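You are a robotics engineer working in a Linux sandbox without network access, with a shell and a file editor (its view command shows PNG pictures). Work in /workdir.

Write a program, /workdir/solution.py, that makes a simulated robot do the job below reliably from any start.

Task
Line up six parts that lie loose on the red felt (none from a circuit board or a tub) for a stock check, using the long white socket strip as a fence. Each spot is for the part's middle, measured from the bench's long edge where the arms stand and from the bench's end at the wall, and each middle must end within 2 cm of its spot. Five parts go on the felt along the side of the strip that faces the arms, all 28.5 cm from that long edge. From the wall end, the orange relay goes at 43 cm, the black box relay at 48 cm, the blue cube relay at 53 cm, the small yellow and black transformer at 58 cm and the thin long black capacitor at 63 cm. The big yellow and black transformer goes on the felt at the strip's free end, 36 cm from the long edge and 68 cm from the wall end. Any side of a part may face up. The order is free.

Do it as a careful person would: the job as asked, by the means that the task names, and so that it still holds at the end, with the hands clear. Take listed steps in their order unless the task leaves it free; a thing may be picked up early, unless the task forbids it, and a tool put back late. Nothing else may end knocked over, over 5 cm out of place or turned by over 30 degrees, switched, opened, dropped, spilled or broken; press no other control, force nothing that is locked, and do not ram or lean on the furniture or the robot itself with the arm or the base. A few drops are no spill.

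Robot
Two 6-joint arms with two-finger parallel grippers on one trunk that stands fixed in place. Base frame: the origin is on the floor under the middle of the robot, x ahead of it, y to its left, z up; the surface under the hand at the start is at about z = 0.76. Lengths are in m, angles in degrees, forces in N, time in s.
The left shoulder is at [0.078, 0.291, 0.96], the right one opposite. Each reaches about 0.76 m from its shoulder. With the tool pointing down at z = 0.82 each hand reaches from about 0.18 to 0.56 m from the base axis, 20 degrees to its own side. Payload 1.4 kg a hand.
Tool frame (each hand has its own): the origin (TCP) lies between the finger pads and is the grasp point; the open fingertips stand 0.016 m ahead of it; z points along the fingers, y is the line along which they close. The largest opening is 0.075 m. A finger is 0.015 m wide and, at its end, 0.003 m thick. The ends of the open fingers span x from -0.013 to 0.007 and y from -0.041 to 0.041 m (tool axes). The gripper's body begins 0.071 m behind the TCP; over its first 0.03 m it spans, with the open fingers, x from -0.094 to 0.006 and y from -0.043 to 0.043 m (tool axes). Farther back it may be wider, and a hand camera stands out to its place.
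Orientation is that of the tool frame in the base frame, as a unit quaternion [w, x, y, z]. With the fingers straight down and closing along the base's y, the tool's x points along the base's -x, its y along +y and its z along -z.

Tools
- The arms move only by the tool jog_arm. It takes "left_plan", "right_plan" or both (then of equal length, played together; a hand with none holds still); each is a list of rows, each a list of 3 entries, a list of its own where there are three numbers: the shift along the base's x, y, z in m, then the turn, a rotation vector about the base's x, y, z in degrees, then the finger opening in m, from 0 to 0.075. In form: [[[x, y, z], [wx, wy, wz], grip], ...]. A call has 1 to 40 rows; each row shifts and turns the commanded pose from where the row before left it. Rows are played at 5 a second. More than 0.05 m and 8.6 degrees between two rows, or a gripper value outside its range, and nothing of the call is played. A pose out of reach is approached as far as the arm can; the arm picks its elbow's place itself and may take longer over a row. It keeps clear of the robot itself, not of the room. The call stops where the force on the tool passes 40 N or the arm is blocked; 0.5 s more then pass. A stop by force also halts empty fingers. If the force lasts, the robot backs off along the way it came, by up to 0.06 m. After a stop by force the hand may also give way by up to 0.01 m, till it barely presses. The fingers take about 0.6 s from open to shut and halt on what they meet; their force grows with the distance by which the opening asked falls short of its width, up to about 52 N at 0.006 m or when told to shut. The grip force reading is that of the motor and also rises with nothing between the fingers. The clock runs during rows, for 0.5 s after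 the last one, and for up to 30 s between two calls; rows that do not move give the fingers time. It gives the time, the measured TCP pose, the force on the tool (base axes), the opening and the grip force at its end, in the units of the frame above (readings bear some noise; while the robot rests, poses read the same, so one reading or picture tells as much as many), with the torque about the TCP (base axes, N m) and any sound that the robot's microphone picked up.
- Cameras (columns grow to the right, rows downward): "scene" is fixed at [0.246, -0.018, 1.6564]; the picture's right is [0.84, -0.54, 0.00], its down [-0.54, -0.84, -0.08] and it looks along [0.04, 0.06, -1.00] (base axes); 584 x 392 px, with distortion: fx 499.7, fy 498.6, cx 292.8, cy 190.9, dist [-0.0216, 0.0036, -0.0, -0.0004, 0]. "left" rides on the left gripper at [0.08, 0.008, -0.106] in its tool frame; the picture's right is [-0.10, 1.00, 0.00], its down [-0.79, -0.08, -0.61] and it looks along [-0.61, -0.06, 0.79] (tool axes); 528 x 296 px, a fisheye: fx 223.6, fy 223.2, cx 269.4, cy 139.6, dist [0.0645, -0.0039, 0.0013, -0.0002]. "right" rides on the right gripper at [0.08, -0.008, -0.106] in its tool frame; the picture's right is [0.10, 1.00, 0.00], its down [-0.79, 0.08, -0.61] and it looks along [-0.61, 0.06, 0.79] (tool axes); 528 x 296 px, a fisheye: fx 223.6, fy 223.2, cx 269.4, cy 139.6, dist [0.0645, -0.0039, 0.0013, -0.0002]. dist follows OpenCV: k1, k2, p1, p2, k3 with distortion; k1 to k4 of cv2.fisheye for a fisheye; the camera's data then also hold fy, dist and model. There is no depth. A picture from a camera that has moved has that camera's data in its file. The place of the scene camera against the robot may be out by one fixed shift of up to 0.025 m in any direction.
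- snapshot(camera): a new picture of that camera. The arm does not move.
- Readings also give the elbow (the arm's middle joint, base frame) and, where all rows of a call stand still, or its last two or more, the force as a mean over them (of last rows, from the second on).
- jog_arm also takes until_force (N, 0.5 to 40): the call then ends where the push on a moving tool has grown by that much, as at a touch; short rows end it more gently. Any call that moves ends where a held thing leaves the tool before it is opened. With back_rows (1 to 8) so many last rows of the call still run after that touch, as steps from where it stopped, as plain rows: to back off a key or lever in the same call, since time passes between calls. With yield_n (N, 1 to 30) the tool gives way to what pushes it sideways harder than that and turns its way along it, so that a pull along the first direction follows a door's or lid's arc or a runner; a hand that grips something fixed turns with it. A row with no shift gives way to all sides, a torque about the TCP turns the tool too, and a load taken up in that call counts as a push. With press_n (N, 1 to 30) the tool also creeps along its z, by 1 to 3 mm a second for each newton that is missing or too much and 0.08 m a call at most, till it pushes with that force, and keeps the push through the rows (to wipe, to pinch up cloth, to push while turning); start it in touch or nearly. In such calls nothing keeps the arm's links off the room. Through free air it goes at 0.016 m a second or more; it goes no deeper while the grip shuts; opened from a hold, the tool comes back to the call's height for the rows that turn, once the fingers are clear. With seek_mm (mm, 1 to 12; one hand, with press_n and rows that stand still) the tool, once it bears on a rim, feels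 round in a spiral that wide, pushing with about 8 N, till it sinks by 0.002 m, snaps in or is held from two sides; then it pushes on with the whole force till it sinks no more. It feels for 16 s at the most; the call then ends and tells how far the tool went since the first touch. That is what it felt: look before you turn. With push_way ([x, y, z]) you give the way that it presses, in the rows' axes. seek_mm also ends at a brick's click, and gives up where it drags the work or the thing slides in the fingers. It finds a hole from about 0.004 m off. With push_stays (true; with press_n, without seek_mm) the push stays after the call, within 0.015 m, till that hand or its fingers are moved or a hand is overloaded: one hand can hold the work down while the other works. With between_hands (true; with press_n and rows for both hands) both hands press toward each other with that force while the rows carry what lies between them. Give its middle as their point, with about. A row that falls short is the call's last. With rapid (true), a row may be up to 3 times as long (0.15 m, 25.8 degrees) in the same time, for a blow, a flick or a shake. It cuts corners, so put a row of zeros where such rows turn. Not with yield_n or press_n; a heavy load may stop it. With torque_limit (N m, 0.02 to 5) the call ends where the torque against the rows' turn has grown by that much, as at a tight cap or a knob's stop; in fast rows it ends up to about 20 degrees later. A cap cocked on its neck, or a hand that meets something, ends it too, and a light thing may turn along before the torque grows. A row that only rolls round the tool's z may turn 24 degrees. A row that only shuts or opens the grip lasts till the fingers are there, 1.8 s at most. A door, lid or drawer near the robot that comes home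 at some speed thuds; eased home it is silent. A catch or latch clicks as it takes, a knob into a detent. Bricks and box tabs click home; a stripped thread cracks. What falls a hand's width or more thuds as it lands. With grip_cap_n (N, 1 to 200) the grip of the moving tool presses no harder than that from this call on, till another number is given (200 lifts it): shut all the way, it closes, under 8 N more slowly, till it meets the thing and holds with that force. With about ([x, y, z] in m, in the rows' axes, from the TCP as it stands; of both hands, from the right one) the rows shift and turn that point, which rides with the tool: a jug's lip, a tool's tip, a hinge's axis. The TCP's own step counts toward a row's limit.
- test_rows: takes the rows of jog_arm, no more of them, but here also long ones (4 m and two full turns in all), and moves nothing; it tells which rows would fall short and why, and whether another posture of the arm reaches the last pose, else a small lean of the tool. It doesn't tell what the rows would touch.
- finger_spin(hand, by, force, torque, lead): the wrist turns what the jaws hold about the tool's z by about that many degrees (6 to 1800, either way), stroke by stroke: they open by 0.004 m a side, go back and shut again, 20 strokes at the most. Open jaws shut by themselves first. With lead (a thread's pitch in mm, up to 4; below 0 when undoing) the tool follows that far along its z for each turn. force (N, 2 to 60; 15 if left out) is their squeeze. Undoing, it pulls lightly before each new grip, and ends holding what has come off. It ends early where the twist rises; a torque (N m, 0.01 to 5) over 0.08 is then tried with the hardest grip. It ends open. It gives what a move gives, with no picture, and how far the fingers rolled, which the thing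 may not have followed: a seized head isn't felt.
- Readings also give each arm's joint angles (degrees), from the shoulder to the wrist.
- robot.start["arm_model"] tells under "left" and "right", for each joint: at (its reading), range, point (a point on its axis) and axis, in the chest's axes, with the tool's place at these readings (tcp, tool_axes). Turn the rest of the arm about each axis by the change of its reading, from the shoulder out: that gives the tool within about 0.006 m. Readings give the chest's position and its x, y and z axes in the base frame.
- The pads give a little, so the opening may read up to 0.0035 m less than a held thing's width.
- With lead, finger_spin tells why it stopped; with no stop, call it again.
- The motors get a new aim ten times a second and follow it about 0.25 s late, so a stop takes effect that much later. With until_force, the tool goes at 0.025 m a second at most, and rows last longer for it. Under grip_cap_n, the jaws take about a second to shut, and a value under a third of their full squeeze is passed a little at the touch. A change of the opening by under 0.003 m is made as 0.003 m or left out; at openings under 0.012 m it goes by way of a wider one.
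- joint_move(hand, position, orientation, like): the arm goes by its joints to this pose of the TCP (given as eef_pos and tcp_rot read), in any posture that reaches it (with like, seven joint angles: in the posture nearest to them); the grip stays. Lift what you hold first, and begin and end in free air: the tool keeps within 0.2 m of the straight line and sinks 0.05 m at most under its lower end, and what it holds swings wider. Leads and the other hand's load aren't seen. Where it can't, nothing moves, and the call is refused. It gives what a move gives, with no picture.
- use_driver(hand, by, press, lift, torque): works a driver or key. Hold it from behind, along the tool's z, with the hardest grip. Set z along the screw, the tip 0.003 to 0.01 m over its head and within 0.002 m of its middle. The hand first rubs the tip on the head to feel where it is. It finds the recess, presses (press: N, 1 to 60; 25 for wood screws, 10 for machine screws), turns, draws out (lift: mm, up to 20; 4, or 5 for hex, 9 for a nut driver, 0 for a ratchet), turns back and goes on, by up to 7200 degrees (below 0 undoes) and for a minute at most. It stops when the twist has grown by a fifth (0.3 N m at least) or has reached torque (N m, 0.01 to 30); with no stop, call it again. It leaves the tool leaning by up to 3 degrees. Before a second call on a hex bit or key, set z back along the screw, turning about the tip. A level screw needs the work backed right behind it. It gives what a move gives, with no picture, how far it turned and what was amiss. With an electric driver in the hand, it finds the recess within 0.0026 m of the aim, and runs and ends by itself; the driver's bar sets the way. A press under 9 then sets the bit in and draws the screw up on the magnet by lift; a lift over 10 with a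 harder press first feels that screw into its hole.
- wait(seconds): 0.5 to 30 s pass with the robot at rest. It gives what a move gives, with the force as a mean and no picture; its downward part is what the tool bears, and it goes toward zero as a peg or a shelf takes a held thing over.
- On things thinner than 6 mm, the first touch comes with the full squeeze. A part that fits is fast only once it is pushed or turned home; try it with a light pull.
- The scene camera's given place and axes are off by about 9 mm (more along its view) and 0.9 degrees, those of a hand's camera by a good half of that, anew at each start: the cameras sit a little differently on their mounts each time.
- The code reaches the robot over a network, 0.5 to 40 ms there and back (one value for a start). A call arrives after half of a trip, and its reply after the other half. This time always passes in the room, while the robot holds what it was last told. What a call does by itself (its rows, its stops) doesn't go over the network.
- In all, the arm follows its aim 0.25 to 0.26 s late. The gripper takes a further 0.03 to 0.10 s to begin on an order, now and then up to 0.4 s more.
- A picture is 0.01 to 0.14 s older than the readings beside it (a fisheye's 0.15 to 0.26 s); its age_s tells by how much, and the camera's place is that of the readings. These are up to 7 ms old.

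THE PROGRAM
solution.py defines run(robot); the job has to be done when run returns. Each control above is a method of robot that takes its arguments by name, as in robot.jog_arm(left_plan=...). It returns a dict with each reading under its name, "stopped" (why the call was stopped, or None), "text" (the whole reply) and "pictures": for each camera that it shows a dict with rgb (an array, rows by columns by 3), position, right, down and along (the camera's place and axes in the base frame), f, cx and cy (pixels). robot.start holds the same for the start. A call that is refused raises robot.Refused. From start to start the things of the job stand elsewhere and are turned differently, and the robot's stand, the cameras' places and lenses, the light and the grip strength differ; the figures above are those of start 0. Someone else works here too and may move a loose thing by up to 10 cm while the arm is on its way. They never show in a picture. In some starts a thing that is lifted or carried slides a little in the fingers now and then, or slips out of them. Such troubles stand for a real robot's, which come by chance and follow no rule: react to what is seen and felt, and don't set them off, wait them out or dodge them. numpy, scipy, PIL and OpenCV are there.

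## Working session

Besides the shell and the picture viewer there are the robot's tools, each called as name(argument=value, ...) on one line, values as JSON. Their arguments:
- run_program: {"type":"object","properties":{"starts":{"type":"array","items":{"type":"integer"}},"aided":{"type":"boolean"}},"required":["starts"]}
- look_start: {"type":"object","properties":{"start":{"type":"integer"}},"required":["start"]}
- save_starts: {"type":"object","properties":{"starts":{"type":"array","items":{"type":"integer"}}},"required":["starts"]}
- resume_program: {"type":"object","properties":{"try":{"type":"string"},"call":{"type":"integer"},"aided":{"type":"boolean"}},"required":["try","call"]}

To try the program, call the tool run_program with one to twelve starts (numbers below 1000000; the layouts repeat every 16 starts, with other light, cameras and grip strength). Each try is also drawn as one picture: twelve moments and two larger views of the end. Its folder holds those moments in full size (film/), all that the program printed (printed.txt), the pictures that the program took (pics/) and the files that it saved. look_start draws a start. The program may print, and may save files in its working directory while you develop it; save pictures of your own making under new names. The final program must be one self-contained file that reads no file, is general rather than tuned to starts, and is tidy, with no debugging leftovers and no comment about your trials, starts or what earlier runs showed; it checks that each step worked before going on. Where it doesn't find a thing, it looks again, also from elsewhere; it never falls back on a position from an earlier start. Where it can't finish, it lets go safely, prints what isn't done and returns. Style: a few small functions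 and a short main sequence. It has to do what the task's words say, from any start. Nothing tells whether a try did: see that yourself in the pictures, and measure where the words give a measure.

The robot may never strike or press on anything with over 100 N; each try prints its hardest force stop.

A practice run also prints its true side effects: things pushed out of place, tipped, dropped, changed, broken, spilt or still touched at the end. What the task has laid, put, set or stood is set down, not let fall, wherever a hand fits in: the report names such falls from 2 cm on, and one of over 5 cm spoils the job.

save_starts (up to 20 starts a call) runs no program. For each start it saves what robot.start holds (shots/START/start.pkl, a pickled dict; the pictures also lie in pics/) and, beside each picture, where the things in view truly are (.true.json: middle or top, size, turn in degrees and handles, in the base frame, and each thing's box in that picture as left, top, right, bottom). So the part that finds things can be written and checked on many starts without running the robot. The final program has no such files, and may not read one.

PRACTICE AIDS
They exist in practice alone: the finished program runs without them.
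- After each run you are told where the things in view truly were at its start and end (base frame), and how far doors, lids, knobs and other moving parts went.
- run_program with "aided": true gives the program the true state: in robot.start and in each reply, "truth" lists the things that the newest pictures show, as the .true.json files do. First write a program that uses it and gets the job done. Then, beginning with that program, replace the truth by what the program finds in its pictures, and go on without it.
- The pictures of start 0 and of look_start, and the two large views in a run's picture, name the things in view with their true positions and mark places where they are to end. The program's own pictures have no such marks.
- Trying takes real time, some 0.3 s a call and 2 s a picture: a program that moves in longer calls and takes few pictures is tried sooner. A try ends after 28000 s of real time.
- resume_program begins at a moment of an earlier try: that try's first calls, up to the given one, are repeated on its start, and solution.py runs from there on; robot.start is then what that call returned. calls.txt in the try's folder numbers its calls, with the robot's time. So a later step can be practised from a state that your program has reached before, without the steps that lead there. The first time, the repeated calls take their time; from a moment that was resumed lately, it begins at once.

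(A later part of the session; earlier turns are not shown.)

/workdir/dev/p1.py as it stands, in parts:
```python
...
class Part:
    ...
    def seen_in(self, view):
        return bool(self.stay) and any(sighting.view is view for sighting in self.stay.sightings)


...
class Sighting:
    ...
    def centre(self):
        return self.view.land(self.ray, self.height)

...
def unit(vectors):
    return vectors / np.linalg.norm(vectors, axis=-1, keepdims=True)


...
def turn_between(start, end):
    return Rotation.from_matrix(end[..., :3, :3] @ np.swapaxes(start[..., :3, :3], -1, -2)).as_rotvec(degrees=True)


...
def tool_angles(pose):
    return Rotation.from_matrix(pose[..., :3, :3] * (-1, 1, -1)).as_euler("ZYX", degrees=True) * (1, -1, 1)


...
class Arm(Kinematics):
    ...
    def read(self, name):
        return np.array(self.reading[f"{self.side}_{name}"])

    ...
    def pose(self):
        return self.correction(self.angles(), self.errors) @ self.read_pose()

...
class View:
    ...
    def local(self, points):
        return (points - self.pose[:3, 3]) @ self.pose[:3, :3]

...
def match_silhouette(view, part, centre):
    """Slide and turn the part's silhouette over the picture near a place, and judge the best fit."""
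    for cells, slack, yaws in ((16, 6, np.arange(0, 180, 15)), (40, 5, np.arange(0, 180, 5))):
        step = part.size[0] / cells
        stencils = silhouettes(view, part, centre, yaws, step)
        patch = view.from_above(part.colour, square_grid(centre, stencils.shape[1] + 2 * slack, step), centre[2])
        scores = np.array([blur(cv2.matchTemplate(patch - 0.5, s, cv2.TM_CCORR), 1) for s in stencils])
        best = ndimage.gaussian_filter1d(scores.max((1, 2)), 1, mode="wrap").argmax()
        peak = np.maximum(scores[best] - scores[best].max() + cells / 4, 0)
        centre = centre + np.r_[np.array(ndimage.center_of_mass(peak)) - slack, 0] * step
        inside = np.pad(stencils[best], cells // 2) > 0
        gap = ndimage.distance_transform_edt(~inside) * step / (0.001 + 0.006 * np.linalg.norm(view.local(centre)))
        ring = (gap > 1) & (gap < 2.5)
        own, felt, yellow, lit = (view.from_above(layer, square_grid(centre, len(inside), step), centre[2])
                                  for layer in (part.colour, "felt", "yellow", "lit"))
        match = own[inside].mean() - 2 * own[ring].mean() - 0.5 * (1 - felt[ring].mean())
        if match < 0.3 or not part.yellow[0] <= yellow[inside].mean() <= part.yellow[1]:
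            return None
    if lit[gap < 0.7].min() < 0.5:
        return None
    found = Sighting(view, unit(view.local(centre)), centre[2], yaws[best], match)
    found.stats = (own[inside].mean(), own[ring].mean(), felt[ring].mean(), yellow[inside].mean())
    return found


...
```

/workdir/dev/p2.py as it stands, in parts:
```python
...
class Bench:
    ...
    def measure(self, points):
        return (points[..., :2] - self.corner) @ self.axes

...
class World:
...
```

```bash
cd /workdir; df -h . | tail -1; ls runs/005_start4 runs/005_start4/pics | head -30; cat runs/005_start4/printed.txt | tail -30; head -5 runs/005_start4/calls.txt; cat dev/plot.py; cat dev/mont.py
```

```text
/dev/vda        252G  1.7G   80G   2% /
runs/005_start4:
calls.txt
film
film.png
log.pkl
pics
printed.txt
solution.py

runs/005_start4/pics:
000_left.json
000_left.png
000_right.json
000_right.png
000_scene.json
000_scene.png
001_left.json
001_left.png
002_right.json
002_right.png
008_scene.json
008_scene.png
010_left.json
010_left.png
012_left.json
012_left.png
015_left.json
015_left.png
017_left.json
017_left.png
 left t34.7 cmd [0.3625 0.1289 0.87  ] err mm [ 1.   1.5 -3.2] rot [0.4 0.9 0.5] F [3.8, -0.6, 0.1] None [] 1.3s
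 left t36.8 cmd [0.3141 0.1577 0.87  ] err mm [-0.8  0.2 -1. ] rot [ 0.4  0.6 -0.1] F [3.0, -1.6, -0.6] None [] 2.1s
 left t38.4 cmd [0.3792 0.0659 0.84  ] err mm [-0.1  0.4  3.1] rot [-0.3 -0.4  0.5] F [-3.8, 2.7, -2.3] None [] 1.2s
 left t39.7 cmd [0.3868 0.1312 0.84  ] err mm [-2. -3.  2.] rot [-0.7 -0.4 -0.1] F [-6.8, 2.5, 0.8] None [] 1.3s
 left t41.6 cmd [0.3489 0.1361 0.84  ] err mm [-0.3  0.7 -1.7] rot [-0.   0.7 -0.1] F [3.9, -0.8, -0.5] None [] 1.6s
 left t43.2 cmd [0.3974 0.0378 0.84  ] err mm [-2.2  1.5  2.6] rot [ 0.   0.  -0.2] F [-3.5, 3.3, 0.7] None [] 1.2s
 left t44.7 cmd [0.3974 0.0378 0.97  ] err mm [ 30.2 -23.5  -5.3] rot [ -5.5 -10.8  -0.1] F [-12.3, 9.0, -9.6] None [] 1.7s
 left t47.2 cmd [0.3  0.3  0.98] err mm [-1.1 -0.6 -8.8] rot [ 0.3 -1.6 -0.1] F [4.3, -0.9, 1.9] None [] 2.3s
 right t50.4 cmd [ 0.2715 -0.0549  1.03  ] err mm [-0.5 -1.   1.4] rot [ 0.4  0.1 -0.1] F [-2.4, -3.4, -3.5] None [] 2.1s
 right t52.7 cmd [ 0.365  -0.1315  1.03  ] err mm [-2.   0.2  1.4] rot [-0.2 -0.6 -0. ] F [-0.3, 0.2, 1.1] None [] 2.1s
 right t54.9 cmd [ 0.2929 -0.0183  1.03  ] err mm [-0.6 -0.   1.4] rot [ 0.4  0.1 -0.1] F [0.8, -0.7, -0.1] None [] 1.6s
 right t56.9 cmd [ 0.3474 -0.0854  1.03  ] err mm [-0.9  0.9 -3.2] rot [-0.2  0.3 -0.2] F [-2.4, -1.1, -2.1] None [] 1.9s
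 right t59.2 cmd [0.352  0.0245 0.97  ] err mm [-0.1 -1.   4. ] rot [ 0.6 -0.1  0. ] F [-5.1, -6.0, -2.9] None [] 2.2s
 right t61.9 cmd [ 0.4175 -0.056   0.97  ] err mm [-0.1  1.7 -3.7] rot [-0.4  0.3 -0.2] F [2.6, 2.0, 0.2] None [] 2.9s
 right t63.8 cmd [ 0.4185 -0.0474  0.97  ] err mm [ 0.5 -0.4  3.4] rot [ 0.4 -0.1 -0.1] F [-3.0, -3.1, -1.1] None [] 1.4s
 right t65.1 cmd [0.3747 0.0217 0.97  ] err mm [-0.1 -0.   3.4] rot [0.7 0.1 0.2] F [-4.8, -5.9, -3.6] None [] 1.3s
 right t66.7 cmd [0.3312 0.0714 0.92  ] err mm [ 1.1 -0.2 -2.5] rot [-0.3  0.4 -0.1] F [3.9, 5.9, 1.9] None [] 1.7s
 right t69.1 cmd [ 0.4081 -0.0468  0.92  ] err mm [-0.3  1.7 -4.5] rot [-0.3  0.5 -0.2] F [3.5, 3.1, 0.6] None [] 1.9s
 right t70.7 cmd [ 0.4055 -0.0384  0.92  ] err mm [-1.6  1.8 -3.7] rot [-0.2  0.6  0.4] F [3.3, 2.6, 1.3] None [] 1.5s
 right t72.3 cmd [ 0.3793 -0.0132  0.92  ] err mm [ 0.7  0.4 -3.5] rot [-0.2  0.6  0.4] F [2.5, 2.5, 0.4] None [] 1.8s
 right t74.8 cmd [0.3739 0.1037 0.87  ] err mm [ 2.1 -1.1  4. ] rot [ 0.1 -0.3 -0.8] F [-4.9, -6.1, -0.4] None [] 2.0s
 right t77.8 cmd [0.276  0.0035 0.87  ] err mm [ 0.9  0.9 -2.3] rot [-0.   0.3  0. ] F [1.4, 4.9, 0.2] None [] 2.7s
 right t78.9 cmd [0.2899 0.0217 0.87  ] err mm [-0.6  0.4  1.1] rot [0.3 0.1 0.2] F [-0.8, -3.8, -0.4] None [] 1.0s
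 right t80.6 cmd [0.3927 0.0209 0.87  ] err mm [-1.  -0.2  3.3] rot [ 0.4 -0.7 -0.3] F [-7.0, -7.2, -0.7] None [] 1.7s
 right t83.1 cmd [0.4474 0.0933 0.84  ] err mm [ -4.6  -4.5 -11.8] rot [-1.6  1.4 -0.5] F [2.2, 2.7, -0.9] None [] 2.3s
 right t84.7 cmd [0.3406 0.0685 0.84  ] err mm [-3.5 -4.5 -8.4] rot [-0.2  0.5  0.5] F [-2.4, -5.0, -2.7] None [] 1.7s
 right t86.4 cmd [0.4137 0.0285 0.84  ] err mm [-1.2  0.9  3.3] rot [ 0.3 -0.5 -0.2] F [-1.7, -2.7, 1.1] None [] 1.3s
 right t88.0 cmd [ 0.4264 -0.028   0.84  ] err mm [-1.7  2.2 -4.4] rot [-0.3  0.8  0.5] F [4.3, 3.5, -0.8] None [] 1.3s
 right t90.7 cmd [ 0.4264 -0.028   0.97  ] err mm [ -2.2   1.3 -16.3] rot [ 2.2 -4.3 12.8] F [-0.2, 0.4, 0.9] None [] 2.3s
 right t93.8 cmd [ 0.2855 -0.3821  0.98  ] err mm [  1.9  -0.8 -21.1] rot [ 1.3 -3.7 12.2] F [5.1, 0.2, 1.0] None [] 2.0s
1 0.0 s snapshot
2 0.1 s snapshot
3 1.3 s jog_arm
4 2.6 s jog_arm
5 3.7 s jog_arm
import cv2,numpy as np
def panel(sets,xr,yr,title='',w=260,h=240):
    im=np.full((h,w,3),255,'u1')
    f=lambda x,y:(int((x-xr[0])/(xr[1]-xr[0])*(w-1)),int((yr[1]-y)/(yr[1]-yr[0])*(h-1)))
    for x in np.linspace(*xr,6)[:-1]: cv2.line(im,f(x,yr[0]),f(x,yr[1]),(220,220,220)); cv2.putText(im,'%.2g'%x,(f(x,0)[0]+1,h-3),0,.33,(0,0,0))
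    for y in np.linspace(*yr,6)[1:-1]: cv2.line(im,f(xr[0],y),f(xr[1],y),(220,220,220)); cv2.putText(im,'%.2g'%y,(1,f(0,y)[1]),0,.33,(0,0,0))
    for X,Y,c in sets:
        for x,y in zip(X,Y):
            if np.isfinite(x+y): cv2.circle(im,f(np.clip(x,*xr),np.clip(y,*yr)),1,c,-1)
    cv2.putText(im,title,(20,12),0,.4,(0,0,0)); cv2.rectangle(im,(0,0),(w-1,h-1),(0,0,0))
    return im
RED,GREEN=(0,0,230),(0,150,0)
import pickle, numpy as np, cv2, sys, json
def load(i): return pickle.load(open(f'/workdir/shots/{i}/start.pkl','rb'))
if __name__=='__main__':
  for cam in ['scene','left','right']:
    for g in range(2 if cam!='scene' else 4):
        n = 4 if cam=='scene' else 8
        ims=[]
        for i in range(g*n,g*n+n):
            im=load(i)['pictures'][cam]['rgb'][:,:,::-1].copy()
            im=cv2.resize(im,None,fx=1.5,fy=1.5,interpolation=cv2.INTER_CUBIC)
            cv2.putText(im,str(i),(5,25),0,0.8,(0,255,0),2)
            ims.append(im)
        rows=[np.hstack(ims[k:k+2]) for k in range(0,n,2)]
        cv2.imwrite(f'dev/m_{cam}{g}.png',np.vstack(rows))
```

```bash
cd /workdir/dev; cat > devtail.py <<'EOF'


# ================================================================ DEV ONLY
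import pickle as _pickle, time as _time, traceback as _tb, copy as _copy
np.set_printoptions(precision=3, suppress=True, linewidth=200)
_EV = []
_ST = dict(robot=None, depth=0)


def _ev(*a):
    r = _ST["robot"]
    _EV.append(f"[{len(r.log):3d} t{r.now:6.1f}] " + "  " * _ST["depth"] + " ".join(str(x) for x in a))


def _pack(reply):
    out = dict(reply)
    if out.get("pictures"):
        out["pictures"] = {c: dict(p, rgb=cv2.imencode(".png", np.ascontiguousarray(p["rgb"]))[1].tobytes()) for c, p in out["pictures"].items()}
    return out


class _Proxy:
    def __init__(self, robot):
        self._r, self.start, self.Refused, self.log, self.now = robot, robot.start, robot.Refused, [], 0.0
        self.world = None

    def __getattr__(self, name):
        def call(**kw):
            reply = getattr(self._r, name)(**kw)
            self.log.append((name, kw, _pack(reply)))
            self.now = reply.get("time_s", self.now)
            if reply.get("stopped"):
                _ev("STOPPED", name, reply["stopped"], {k: v for k, v in kw.items() if "plan" not in k})
            return reply
        return call


def _pose(p):
    return f"{np.round(p[:3, 3] * 1000).astype(int).tolist()} {np.round(tool_angles(p)).astype(int).tolist()}"


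def _show(x):
    if isinstance(x, Plan):
        return f"<{x.part.name} {x.arm.side} cost {x.cost:.1f} pick {_pose(x.pick)} place {_pose(x.place)} w {x.width * 1000:.0f}>"
    if isinstance(x, np.ndarray) and x.shape == (4, 4):
        return _pose(x)
    if isinstance(x, Arm):
        return x.side
    if isinstance(x, Part):
        return x.name
    if isinstance(x, (World, View)):
        return ""
    if isinstance(x, (list, tuple)):
        return "(" + ", ".join(_show(y) for y in x) + ")"
    return getattr(x, "__name__", None) or (f"{x:.4g}" if isinstance(x, float) else str(x))


def _trace(fn, after=None, pre=True):
    def wrapped(*a, **k):
        if pre:
            _ev(fn.__name__, *map(_show, a), *(f"{n}={_show(v)}" for n, v in k.items()))
        _ST["depth"] += 1
        try:
            out = fn(*a, **k)
        finally:
            _ST["depth"] -= 1
        text = after(out, *a, **k) if after else _show(out)
        if text:
            _ev("->" if pre else "*", fn.__name__, text)
        return out
    wrapped.__name__ = fn.__name__
    return wrapped


def _after_move(out, arm, goal, **k):
    return (f"{arm.side} {_pose(goal)} ok={out} miss {np.round((arm.pose() - goal)[:3, 3] * 1000, 1)} "
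            f"rot {np.linalg.norm(turn_between(arm.pose(), goal)):.1f} F {arm.read('wrist_force')} open {arm.read('opening') * 1000:.1f}")


def _after_add(out, world, view):
    _ST["robot"].world = world
    seen = [f"{p.name[:5]}{p.stay.sightings[-1].match:.2f}{np.round(p.stay.centre[:2] * 1000).astype(int).tolist()}y{p.stay.yaw:.0f}"
            + ("NEW" if len(p.stay.sightings) == 1 else "") for p in world.parts if p.seen_in(view)]
    return f"#{len(world.views) - 1} {view.arm.side} " + " ".join(seen) + " lost:" + ",".join(p.name for p in world.parts if not p.stay)


Arm.move = _trace(Arm.move, _after_move, pre=False)
Arm.set_fingers = _trace(Arm.set_fingers, lambda o, arm, w, **k: f"{arm.side} {w * 1000:.1f} -> {arm.read('opening') * 1000:.1f} force {arm.read('gripper_force')} F {arm.read('wrist_force')}", pre=False)
World.add = _trace(World.add, _after_add, pre=False)
World.find_bench = _trace(World.find_bench, lambda o, w: str(w.bench and w.bench.values), pre=False)
for _n in ("get_bearings", "count_parts", "line_up_on", "lower", "transfer", "handle", "next_move", "let_go"):
    if _n in globals():
        globals()[_n] = _trace(globals()[_n])
_run = run


def run(robot):
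    r = _ST["robot"] = _Proxy(robot)
    t0 = _time.time()
    try:
        _run(r)
    except Exception:
        print(_tb.format_exc()[-1500:])
    w = r.world
    if w is not None:
        for arm in w.arms:
            _ev("errors", arm.side, np.round(arm.errors * np.r_[[1] * 6, [1000] * 3, [1] * 3, [1000] * 3], 1))
        if w.bench:
            _ev("bench", w.bench.values)
            for p in w.parts:
                _ev("final", p.name, p.stay and (np.round(p.stay.centre * 1000, 1), np.round((w.bench.measure(p.stay.centre) - p.spot) * 1000, 1)))
    if not getattr(robot, "replay", False):
        open("events.txt", "w").write("\n".join(_EV) + "\n")
        _pickle.dump((_pack(r.start), r.log), open("log.pkl", "wb"))
        n = sum("] " in e and e.split("] ", 1)[1].lstrip().startswith("transfer") for e in _EV)
        print(f"calls {len(r.log)} views {len(w.views) if w else 0} transfers {n} stops {sum('STOPPED' in e for e in _EV)} robot {r.now:.0f}s real {_time.time() - t0:.0f}s")
EOF
sed -i '/found.stats = /d' p1.py
python - <<'EOF'
s=open('p1.py').read()
s=s.replace("""    found = Sighting(view, unit(view.local(centre)), centre[2], yaws[best], match)
    return found
""","""    return Sighting(view, unit(view.local(centre)), centre[2], yaws[best], match)
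""")
open('p1.py','w').write(s)
EOF
cat > build.sh <<'EOF'
#!/bin/bash
cd /workdir/dev
cat p1.py p2.py p3.py > sol.py
cat sol.py devtail.py > soldev.py
if [ "$1" = final ]; then cp sol.py ../solution.py; else cp soldev.py ../solution.py; fi
python -c "import ast;ast.parse(open('/workdir/solution.py').read())"; wc -l sol.py
EOF
chmod +x build.sh; ./build.sh; python -c "import soldev"
```

```text
881 sol.py
```

run_program(starts=[0])

```text
start 0: the program ran to its end; ended at 394 s after 238 calls; force stops 0; side effects: none; picture: runs/006_start0/film.png
truly, at the start (base frame, m): orange power relay middle [0.265, 0.206, 0.77], turned 48.0 degrees; repair bench middle [0.57, -0.44, 0.745], turned 90.0 degrees; blue relay middle [0.287, 0.034, 0.767], turned 121.0 degrees; small yellow transformer middle [0.395, 0.012, 0.767], turned -160.0 degrees; black relay middle [0.39, 0.11, 0.767], turned 90.0 degrees; long black capacitor middle [0.35, -0.03, 0.766], turned -180.0 degrees; spare transformer middle [0.381, -0.138, 0.775], turned -118.0 degrees; yellow box capacitor middle [0.348, -0.23, 0.77], turned 90.0 degrees; blue disc varistor middle [0.323, -0.234, 0.77], turned 90.0 degrees; blue box capacitor middle [0.387, -0.218, 0.77], turned 90.0 degrees; brown can capacitor middle [0.33, -0.262, 0.77], turned 90.0 degrees; yellow taped choke middle [0.354, -0.26, 0.77], turned 90.0 degrees; green power supply board middle [0.37, -0.27, 0.769], turned 90.0 degrees; soldering iron plug middle [0.558, -0.01, 0.804], turned 90.0 degrees; bench mains switch middle [0.55, 0.251, 0.797], turned to -12.0 degrees (shut -12.0, open 12.0); solder wire reel middle [0.548, -0.287, 0.774], turned 70.0 degrees
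truly, at the end (base frame, m): orange power relay middle [0.481, 0.162, 0.77], turned 88.0 degrees; repair bench middle [0.57, -0.44, 0.745], turned 90.0 degrees; blue relay middle [0.475, 0.061, 0.767], turned 180.0 degrees; small yellow transformer middle [0.471, 0.009, 0.767], turned -91.0 degrees; black relay middle [0.474, 0.113, 0.767], turned 180.0 degrees; long black capacitor middle [0.474, -0.035, 0.766], turned 91.0 degrees; spare transformer middle [0.551, -0.092, 0.775], turned 0.0 degrees; brown can capacitor middle [0.33, -0.262, 0.77], turned 90.0 degrees; yellow taped choke middle [0.354, -0.26, 0.77], turned 90.0 degrees; yellow box capacitor middle [0.348, -0.23, 0.77], turned 90.0 degrees; green power supply board middle [0.37, -0.27, 0.769], turned 90.0 degrees; blue box capacitor middle [0.387, -0.218, 0.77], turned 90.0 degrees; cross screwdriver middle [0.23, -0.45, 0.775], turned 90.0 degrees; black flux brush middle [0.469, -0.428, 0.764], turned 93.0 degrees; bench mains switch middle [0.55, 0.251, 0.797], turned to -12.0 degrees (shut -12.0, open 12.0); solder wire reel middle [0.548, -0.287, 0.774], turned 70.0 degrees
truly, parts that move: bench mains switch turns from -12 (shut) to 12 (open) degrees: -12 at the start, -12 to -12 on the way, -12 at the end; bottom right parts cabinet drawer slides from 0 (shut) to 125 (open) mm: 0 at the start, 0 to 0 on the way, 0 at the end; third right parts cabinet drawer slides from 0 (shut) to 125 (open) mm: 0 at the start, 0 to 0 on the way, 0 at the end; multimeter dial turns from 0 (shut) to 180 (open) degrees: 0 at the start, 0 to 0 on the way, 0 at the end; second right parts cabinet drawer slides from 0 (shut) to 125 (open) mm: 0 at the start, 0 to 0 on the way, 0 at the end; top right parts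 cabinet drawer slides from 0 (shut) to 125 (open) mm: 0 at the start, 0 to 0 on the way, 0 at the end; bottom third parts cabinet drawer slides from 0 (shut) to 125 (open) mm: 0 at the start, 0 to 0 on the way, 0 at the end; third third parts cabinet drawer slides from 0 (shut) to 125 (open) mm: 0 at the start, 0 to 0 on the way, 0 at the end
```

View /workdir/runs/006_start0/film.png

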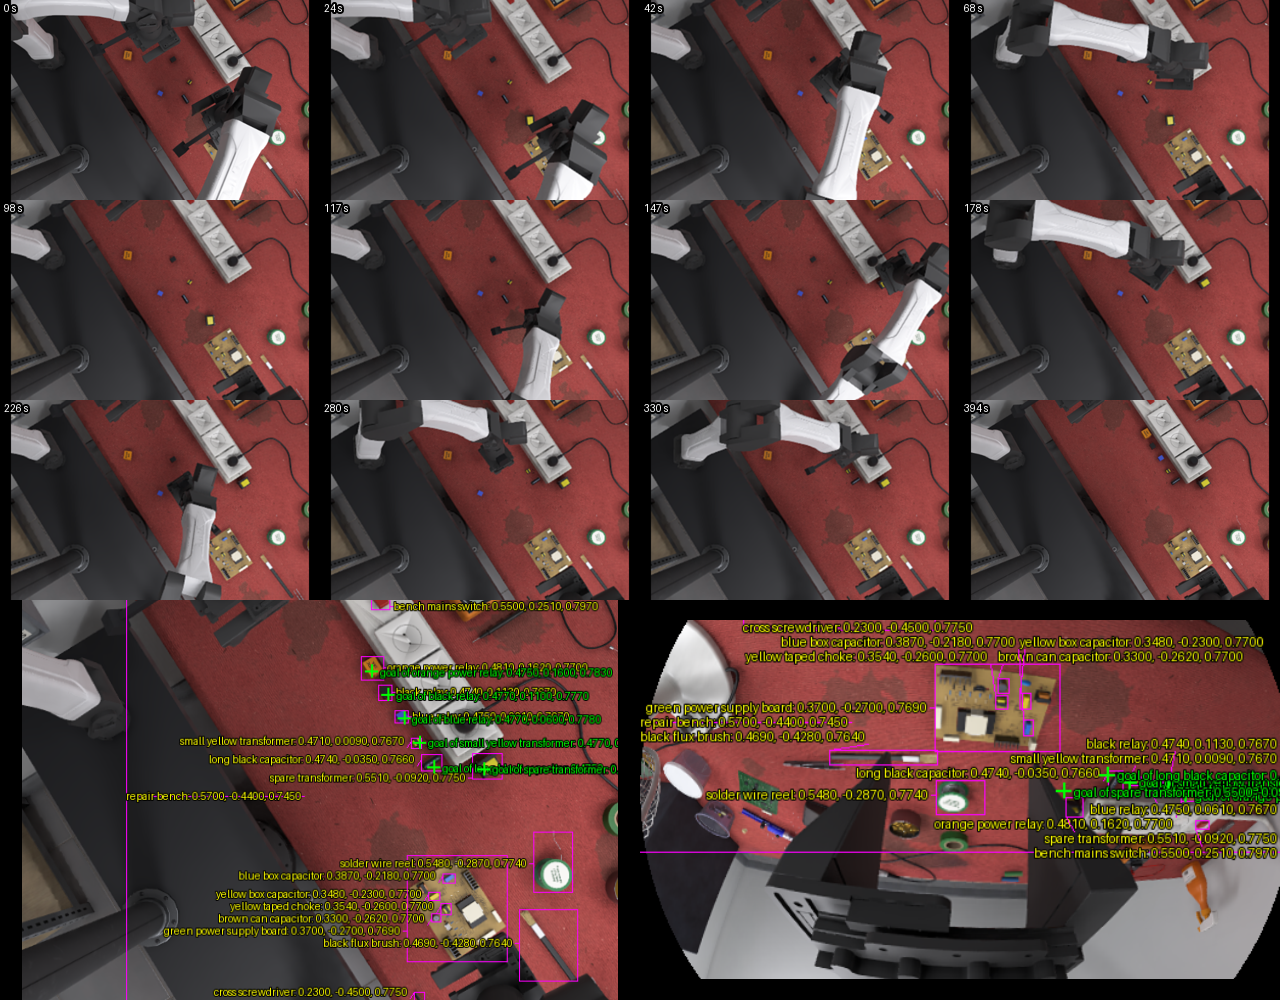

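```bash
cd /workdir/runs/006_start0; ls; cat printed.txt; cut -c1-220 events.txt | head -130
```

```text
calls.txt
film
film.png
pics
printed.txt
solution.pycut: events.txt: No such file or directory
```

```bash
cd /workdir/runs/006_start0; ls -la . ; wc -l solution.py ../../solution.py ../../dev/soldev.py; tail -5 solution.py; tail -5 calls.txt; ls pics | wc -l; ls /workdir /workdir/runs; cat /workdir/dev/build.sh
```

```text
total 1720
drwxr-xr-x 4 agent agent    4096 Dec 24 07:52 .
drwxr-xr-x 9 agent agent    4096 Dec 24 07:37 ..
-rw-r--r-- 1 agent agent    4513 Jan  1  1970 calls.txt
drwxr-xr-x 2 agent agent    4096 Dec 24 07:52 film
-rw-r--r-- 1 agent agent 1686745 Jan  1  1970 film.png
drwxr-xr-x 2 agent agent    4096 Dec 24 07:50 pics
-rw-r--r-- 1 agent agent       0 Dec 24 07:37 printed.txt
-rw-r--r-- 1 agent agent   45878 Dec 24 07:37 solution.py
   997 solution.py
   997 ../../solution.py
   997 ../../dev/soldev.py
  2991 total
    if not getattr(robot, "replay", False):
        open("events.txt", "w").write("\n".join(_EV) + "\n")
        _pickle.dump((_pack(r.start), r.log), open("log.pkl", "wb"))
        n = sum("] " in e and e.split("] ", 1)[1].lstrip().startswith("transfer") for e in _EV)
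        print(f"calls {len(r.log)} views {len(w.views) if w else 0} transfers {n} stops {sum('STOPPED' in e for e in _EV)} robot {r.now:.0f}s real {_time.time() - t0:.0f}s")
234 383.7 s snapshot
235 388.4 s jog_arm
236 389.4 s wait
237 389.4 s snapshot
238 394.0 s jog_arm
78
/workdir:
dev
pics
runs
shots
solution.py
start0

/workdir/runs:
002_start7
003_start0
005_start12
005_start4
005_start5
005_start7
006_start0
#!/bin/bash
cd /workdir/dev
cat p1.py p2.py p3.py > sol.py
cat sol.py devtail.py > soldev.py
if [ "$1" = final ]; then cp sol.py ../solution.py; else cp soldev.py ../solution.py; fi
python -c "import ast;ast.parse(open('/workdir/solution.py').read())"; wc -l sol.py
```

```bash
cd /workdir/dev; sed -i 's/if not getattr(robot, "replay", False):/if type(robot).__name__ != "Replay":/' devtail.py; ./build.sh; ls -la --time-style=full-iso ../runs/005_start*/ | grep -E "log.pkl|solution|printed"; cat ../runs/006_start0/calls.txt | awk '{printf "%s:%s:%s ", $1,$2,substr($4,1,1)}'
```

```text
881 sol.py
-rw-r--r-- 1 agent agent 20701188 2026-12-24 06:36:58.843925364 +0000 log.pkl
-rw-r--r-- 1 agent agent     5607 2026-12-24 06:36:58.815925365 +0000 printed.txt
-rw-r--r-- 1 agent agent     4280 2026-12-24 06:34:50.463443696 +0000 solution.py
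-rw-r--r-- 1 agent agent 20701784 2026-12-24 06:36:59.183925348 +0000 log.pkl
-rw-r--r-- 1 agent agent     5632 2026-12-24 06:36:59.155925350 +0000 printed.txt
-rw-r--r-- 1 agent agent     4280 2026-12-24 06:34:52.211899028 +0000 solution.py
-rw-r--r-- 1 agent agent 20701988 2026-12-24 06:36:59.667925327 +0000 log.pkl
-rw-r--r-- 1 agent agent     5617 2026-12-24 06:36:59.639925328 +0000 printed.txt
-rw-r--r-- 1 agent agent     4280 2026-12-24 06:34:52.445115094 +0000 solution.py
-rw-r--r-- 1 agent agent 11174055 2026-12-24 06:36:06.751927703 +0000 log.pkl
-rw-r--r-- 1 agent agent     3336 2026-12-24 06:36:06.719927705 +0000 printed.txt
-rw-r--r-- 1 agent agent     4280 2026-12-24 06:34:53.073061475 +0000 solution.py
1:1.3:j 2:3.8:j 3:4.8:w 4:4.8:s 5:7.9:j 6:8.9:w 7:8.9:s 8:12.0:j 9:13.1:w 10:13.1:s 11:16.1:j 12:18.6:j 13:19.6:w 14:19.6:s 15:23.2:j 16:24.2:w 17:24.2:s 18:28.0:j 19:29.0:w 20:29.0:s 21:31.4:j 22:33.3:j 23:34.3:w 24:34.3:s 25:36.4:j 26:37.4:w 27:37.5:s 28:41.4:j 29:42.4:w 30:42.4:s 31:47.4:j 32:48.4:w 33:48.4:s 34:51.0:j 35:52.0:w 36:52.0:s 37:57.0:j 38:58.0:w 39:58.1:s 40:62.2:j 41:64.2:j 42:65.2:w 43:65.2:s 44:67.8:j 45:68.8:w 46:68.8:s 47:72.3:j 48:73.3:w 49:73.3:s 50:78.2:j 51:79.2:w 52:79.2:s 53:81.7:j 54:82.7:w 55:82.7:s 56:87.8:j 57:88.8:w 58:88.8:s 59:97.7:j 60:99.6:j 61:100.7:w 62:100.7:s 63:103.1:j 64:105.6:j 65:107.4:j 66:108.3:j 67:109.4:j 68:110.9:j 69:111.8:j 70:112.7:j 71:114.8:j 72:116.5:j 73:120.6:j 74:122.0:j 75:122.9:j 76:123.8:j 77:124.8:j 78:126.1:j 79:127.6:j 80:128.9:j 81:130.3:j 82:131.3:w 83:131.3:s 84:139.9:j 85:140.9:w 86:140.9:s 87:143.5:j 88:145.8:j 89:147.3:j 90:148.2:j 91:149.3:j 92:150.2:j 93:151.6:j 94:152.9:j 95:154.2:j 96:155.2:w 97:155.2:s 98:167.1:j 99:170.0:j 100:171.0:w 101:171.0:s 102:173.9:j 103:178.1:j 104:179.9:j 105:181.2:j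 106:182.1:j 107:183.4:j 108:184.4:j 109:185.3:j 110:187.4:j 111:189.1:j 112:190.2:j 113:192.9:j 114:193.8:j 115:195.2:j 116:196.7:j 117:197.6:j 118:198.9:j 119:200.4:j 120:201.5:j 121:202.8:j 122:204.3:j 123:205.3:w 124:205.3:s 125:212.9:j 126:216.2:j 127:217.2:w 128:217.2:s 129:220.0:j 130:223.9:j 131:225.6:j 132:226.9:j 133:228.4:j 134:230.9:j 135:232.7:j 136:233.8:j 137:237.1:j 138:238.0:j 139:239.3:j 140:240.2:j 141:241.1:j 142:242.6:j 143:243.8:j 144:245.1:j 145:246.6:j 146:247.7:j 147:249.0:j 148:250.5:j 149:251.5:w 150:251.5:s 151:258.4:j 152:261.7:j 153:262.7:w 154:262.7:s 155:265.4:j 156:268.9:j 157:270.6:j 158:271.6:j 159:272.7:j 160:274.2:j 161:275.1:j 162:276.0:j 163:278.3:j 164:280.0:j 165:281.1:j 166:284.4:j 167:285.4:j 168:286.7:j 169:288.0:j 170:289.3:j 171:290.8:j 172:291.9:j 173:293.2:j 174:295.4:j 175:296.4:w 176:296.4:s 177:301.5:j 178:302.5:w 179:302.5:s 180:304.5:j 181:309.1:j 182:310.8:j 183:311.9:j 184:312.8:j 185:314.2:j 186:315.1:j 187:317.2:j 188:318.9:j 189:320.0:j 190:322.7:j 191:323.6:j 192:324.9:j 193:326.4:j 194:327.4:j 195:328.3:j 196:330.0:j 197:331.5:j 198:332.8:j 199:334.8:j 200:335.8:w 201:335.8:s 202:340.2:j 203:341.2:w 204:341.2:s 205:343.6:j 206:346.1:j 207:347.6:j 208:348.9:j 209:350.5:j 210:351.4:j 211:352.3:j 212:355.0:j 213:356.7:j 214:359.6:j 215:360.5:j 216:361.8:j 217:363.4:j 218:364.2:j 219:365.2:j 220:366.5:j 221:368.0:j 222:369.1:j 223:370.4:j 224:371.4:w 225:371.4:s 226:374.8:j 227:375.9:w 228:375.9:s 229:378.1:j 230:379.1:w 231:379.1:s 232:382.7:j 233:383.7:w 234:383.7:s 235:388.4:j 236:389.4:w 237:389.4:s 238:394.0:j 
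```

```bash
cd /workdir; (for i in $(seq 1 120); do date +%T; free -m | sed -n 2p; ps -eo pcpu,rss,cmd --sort=-rss | head -4 | cut -c1-100; sleep 20; done > /tmp/mon.txt 2>&1 &) ; echo started
```

```text
started
```

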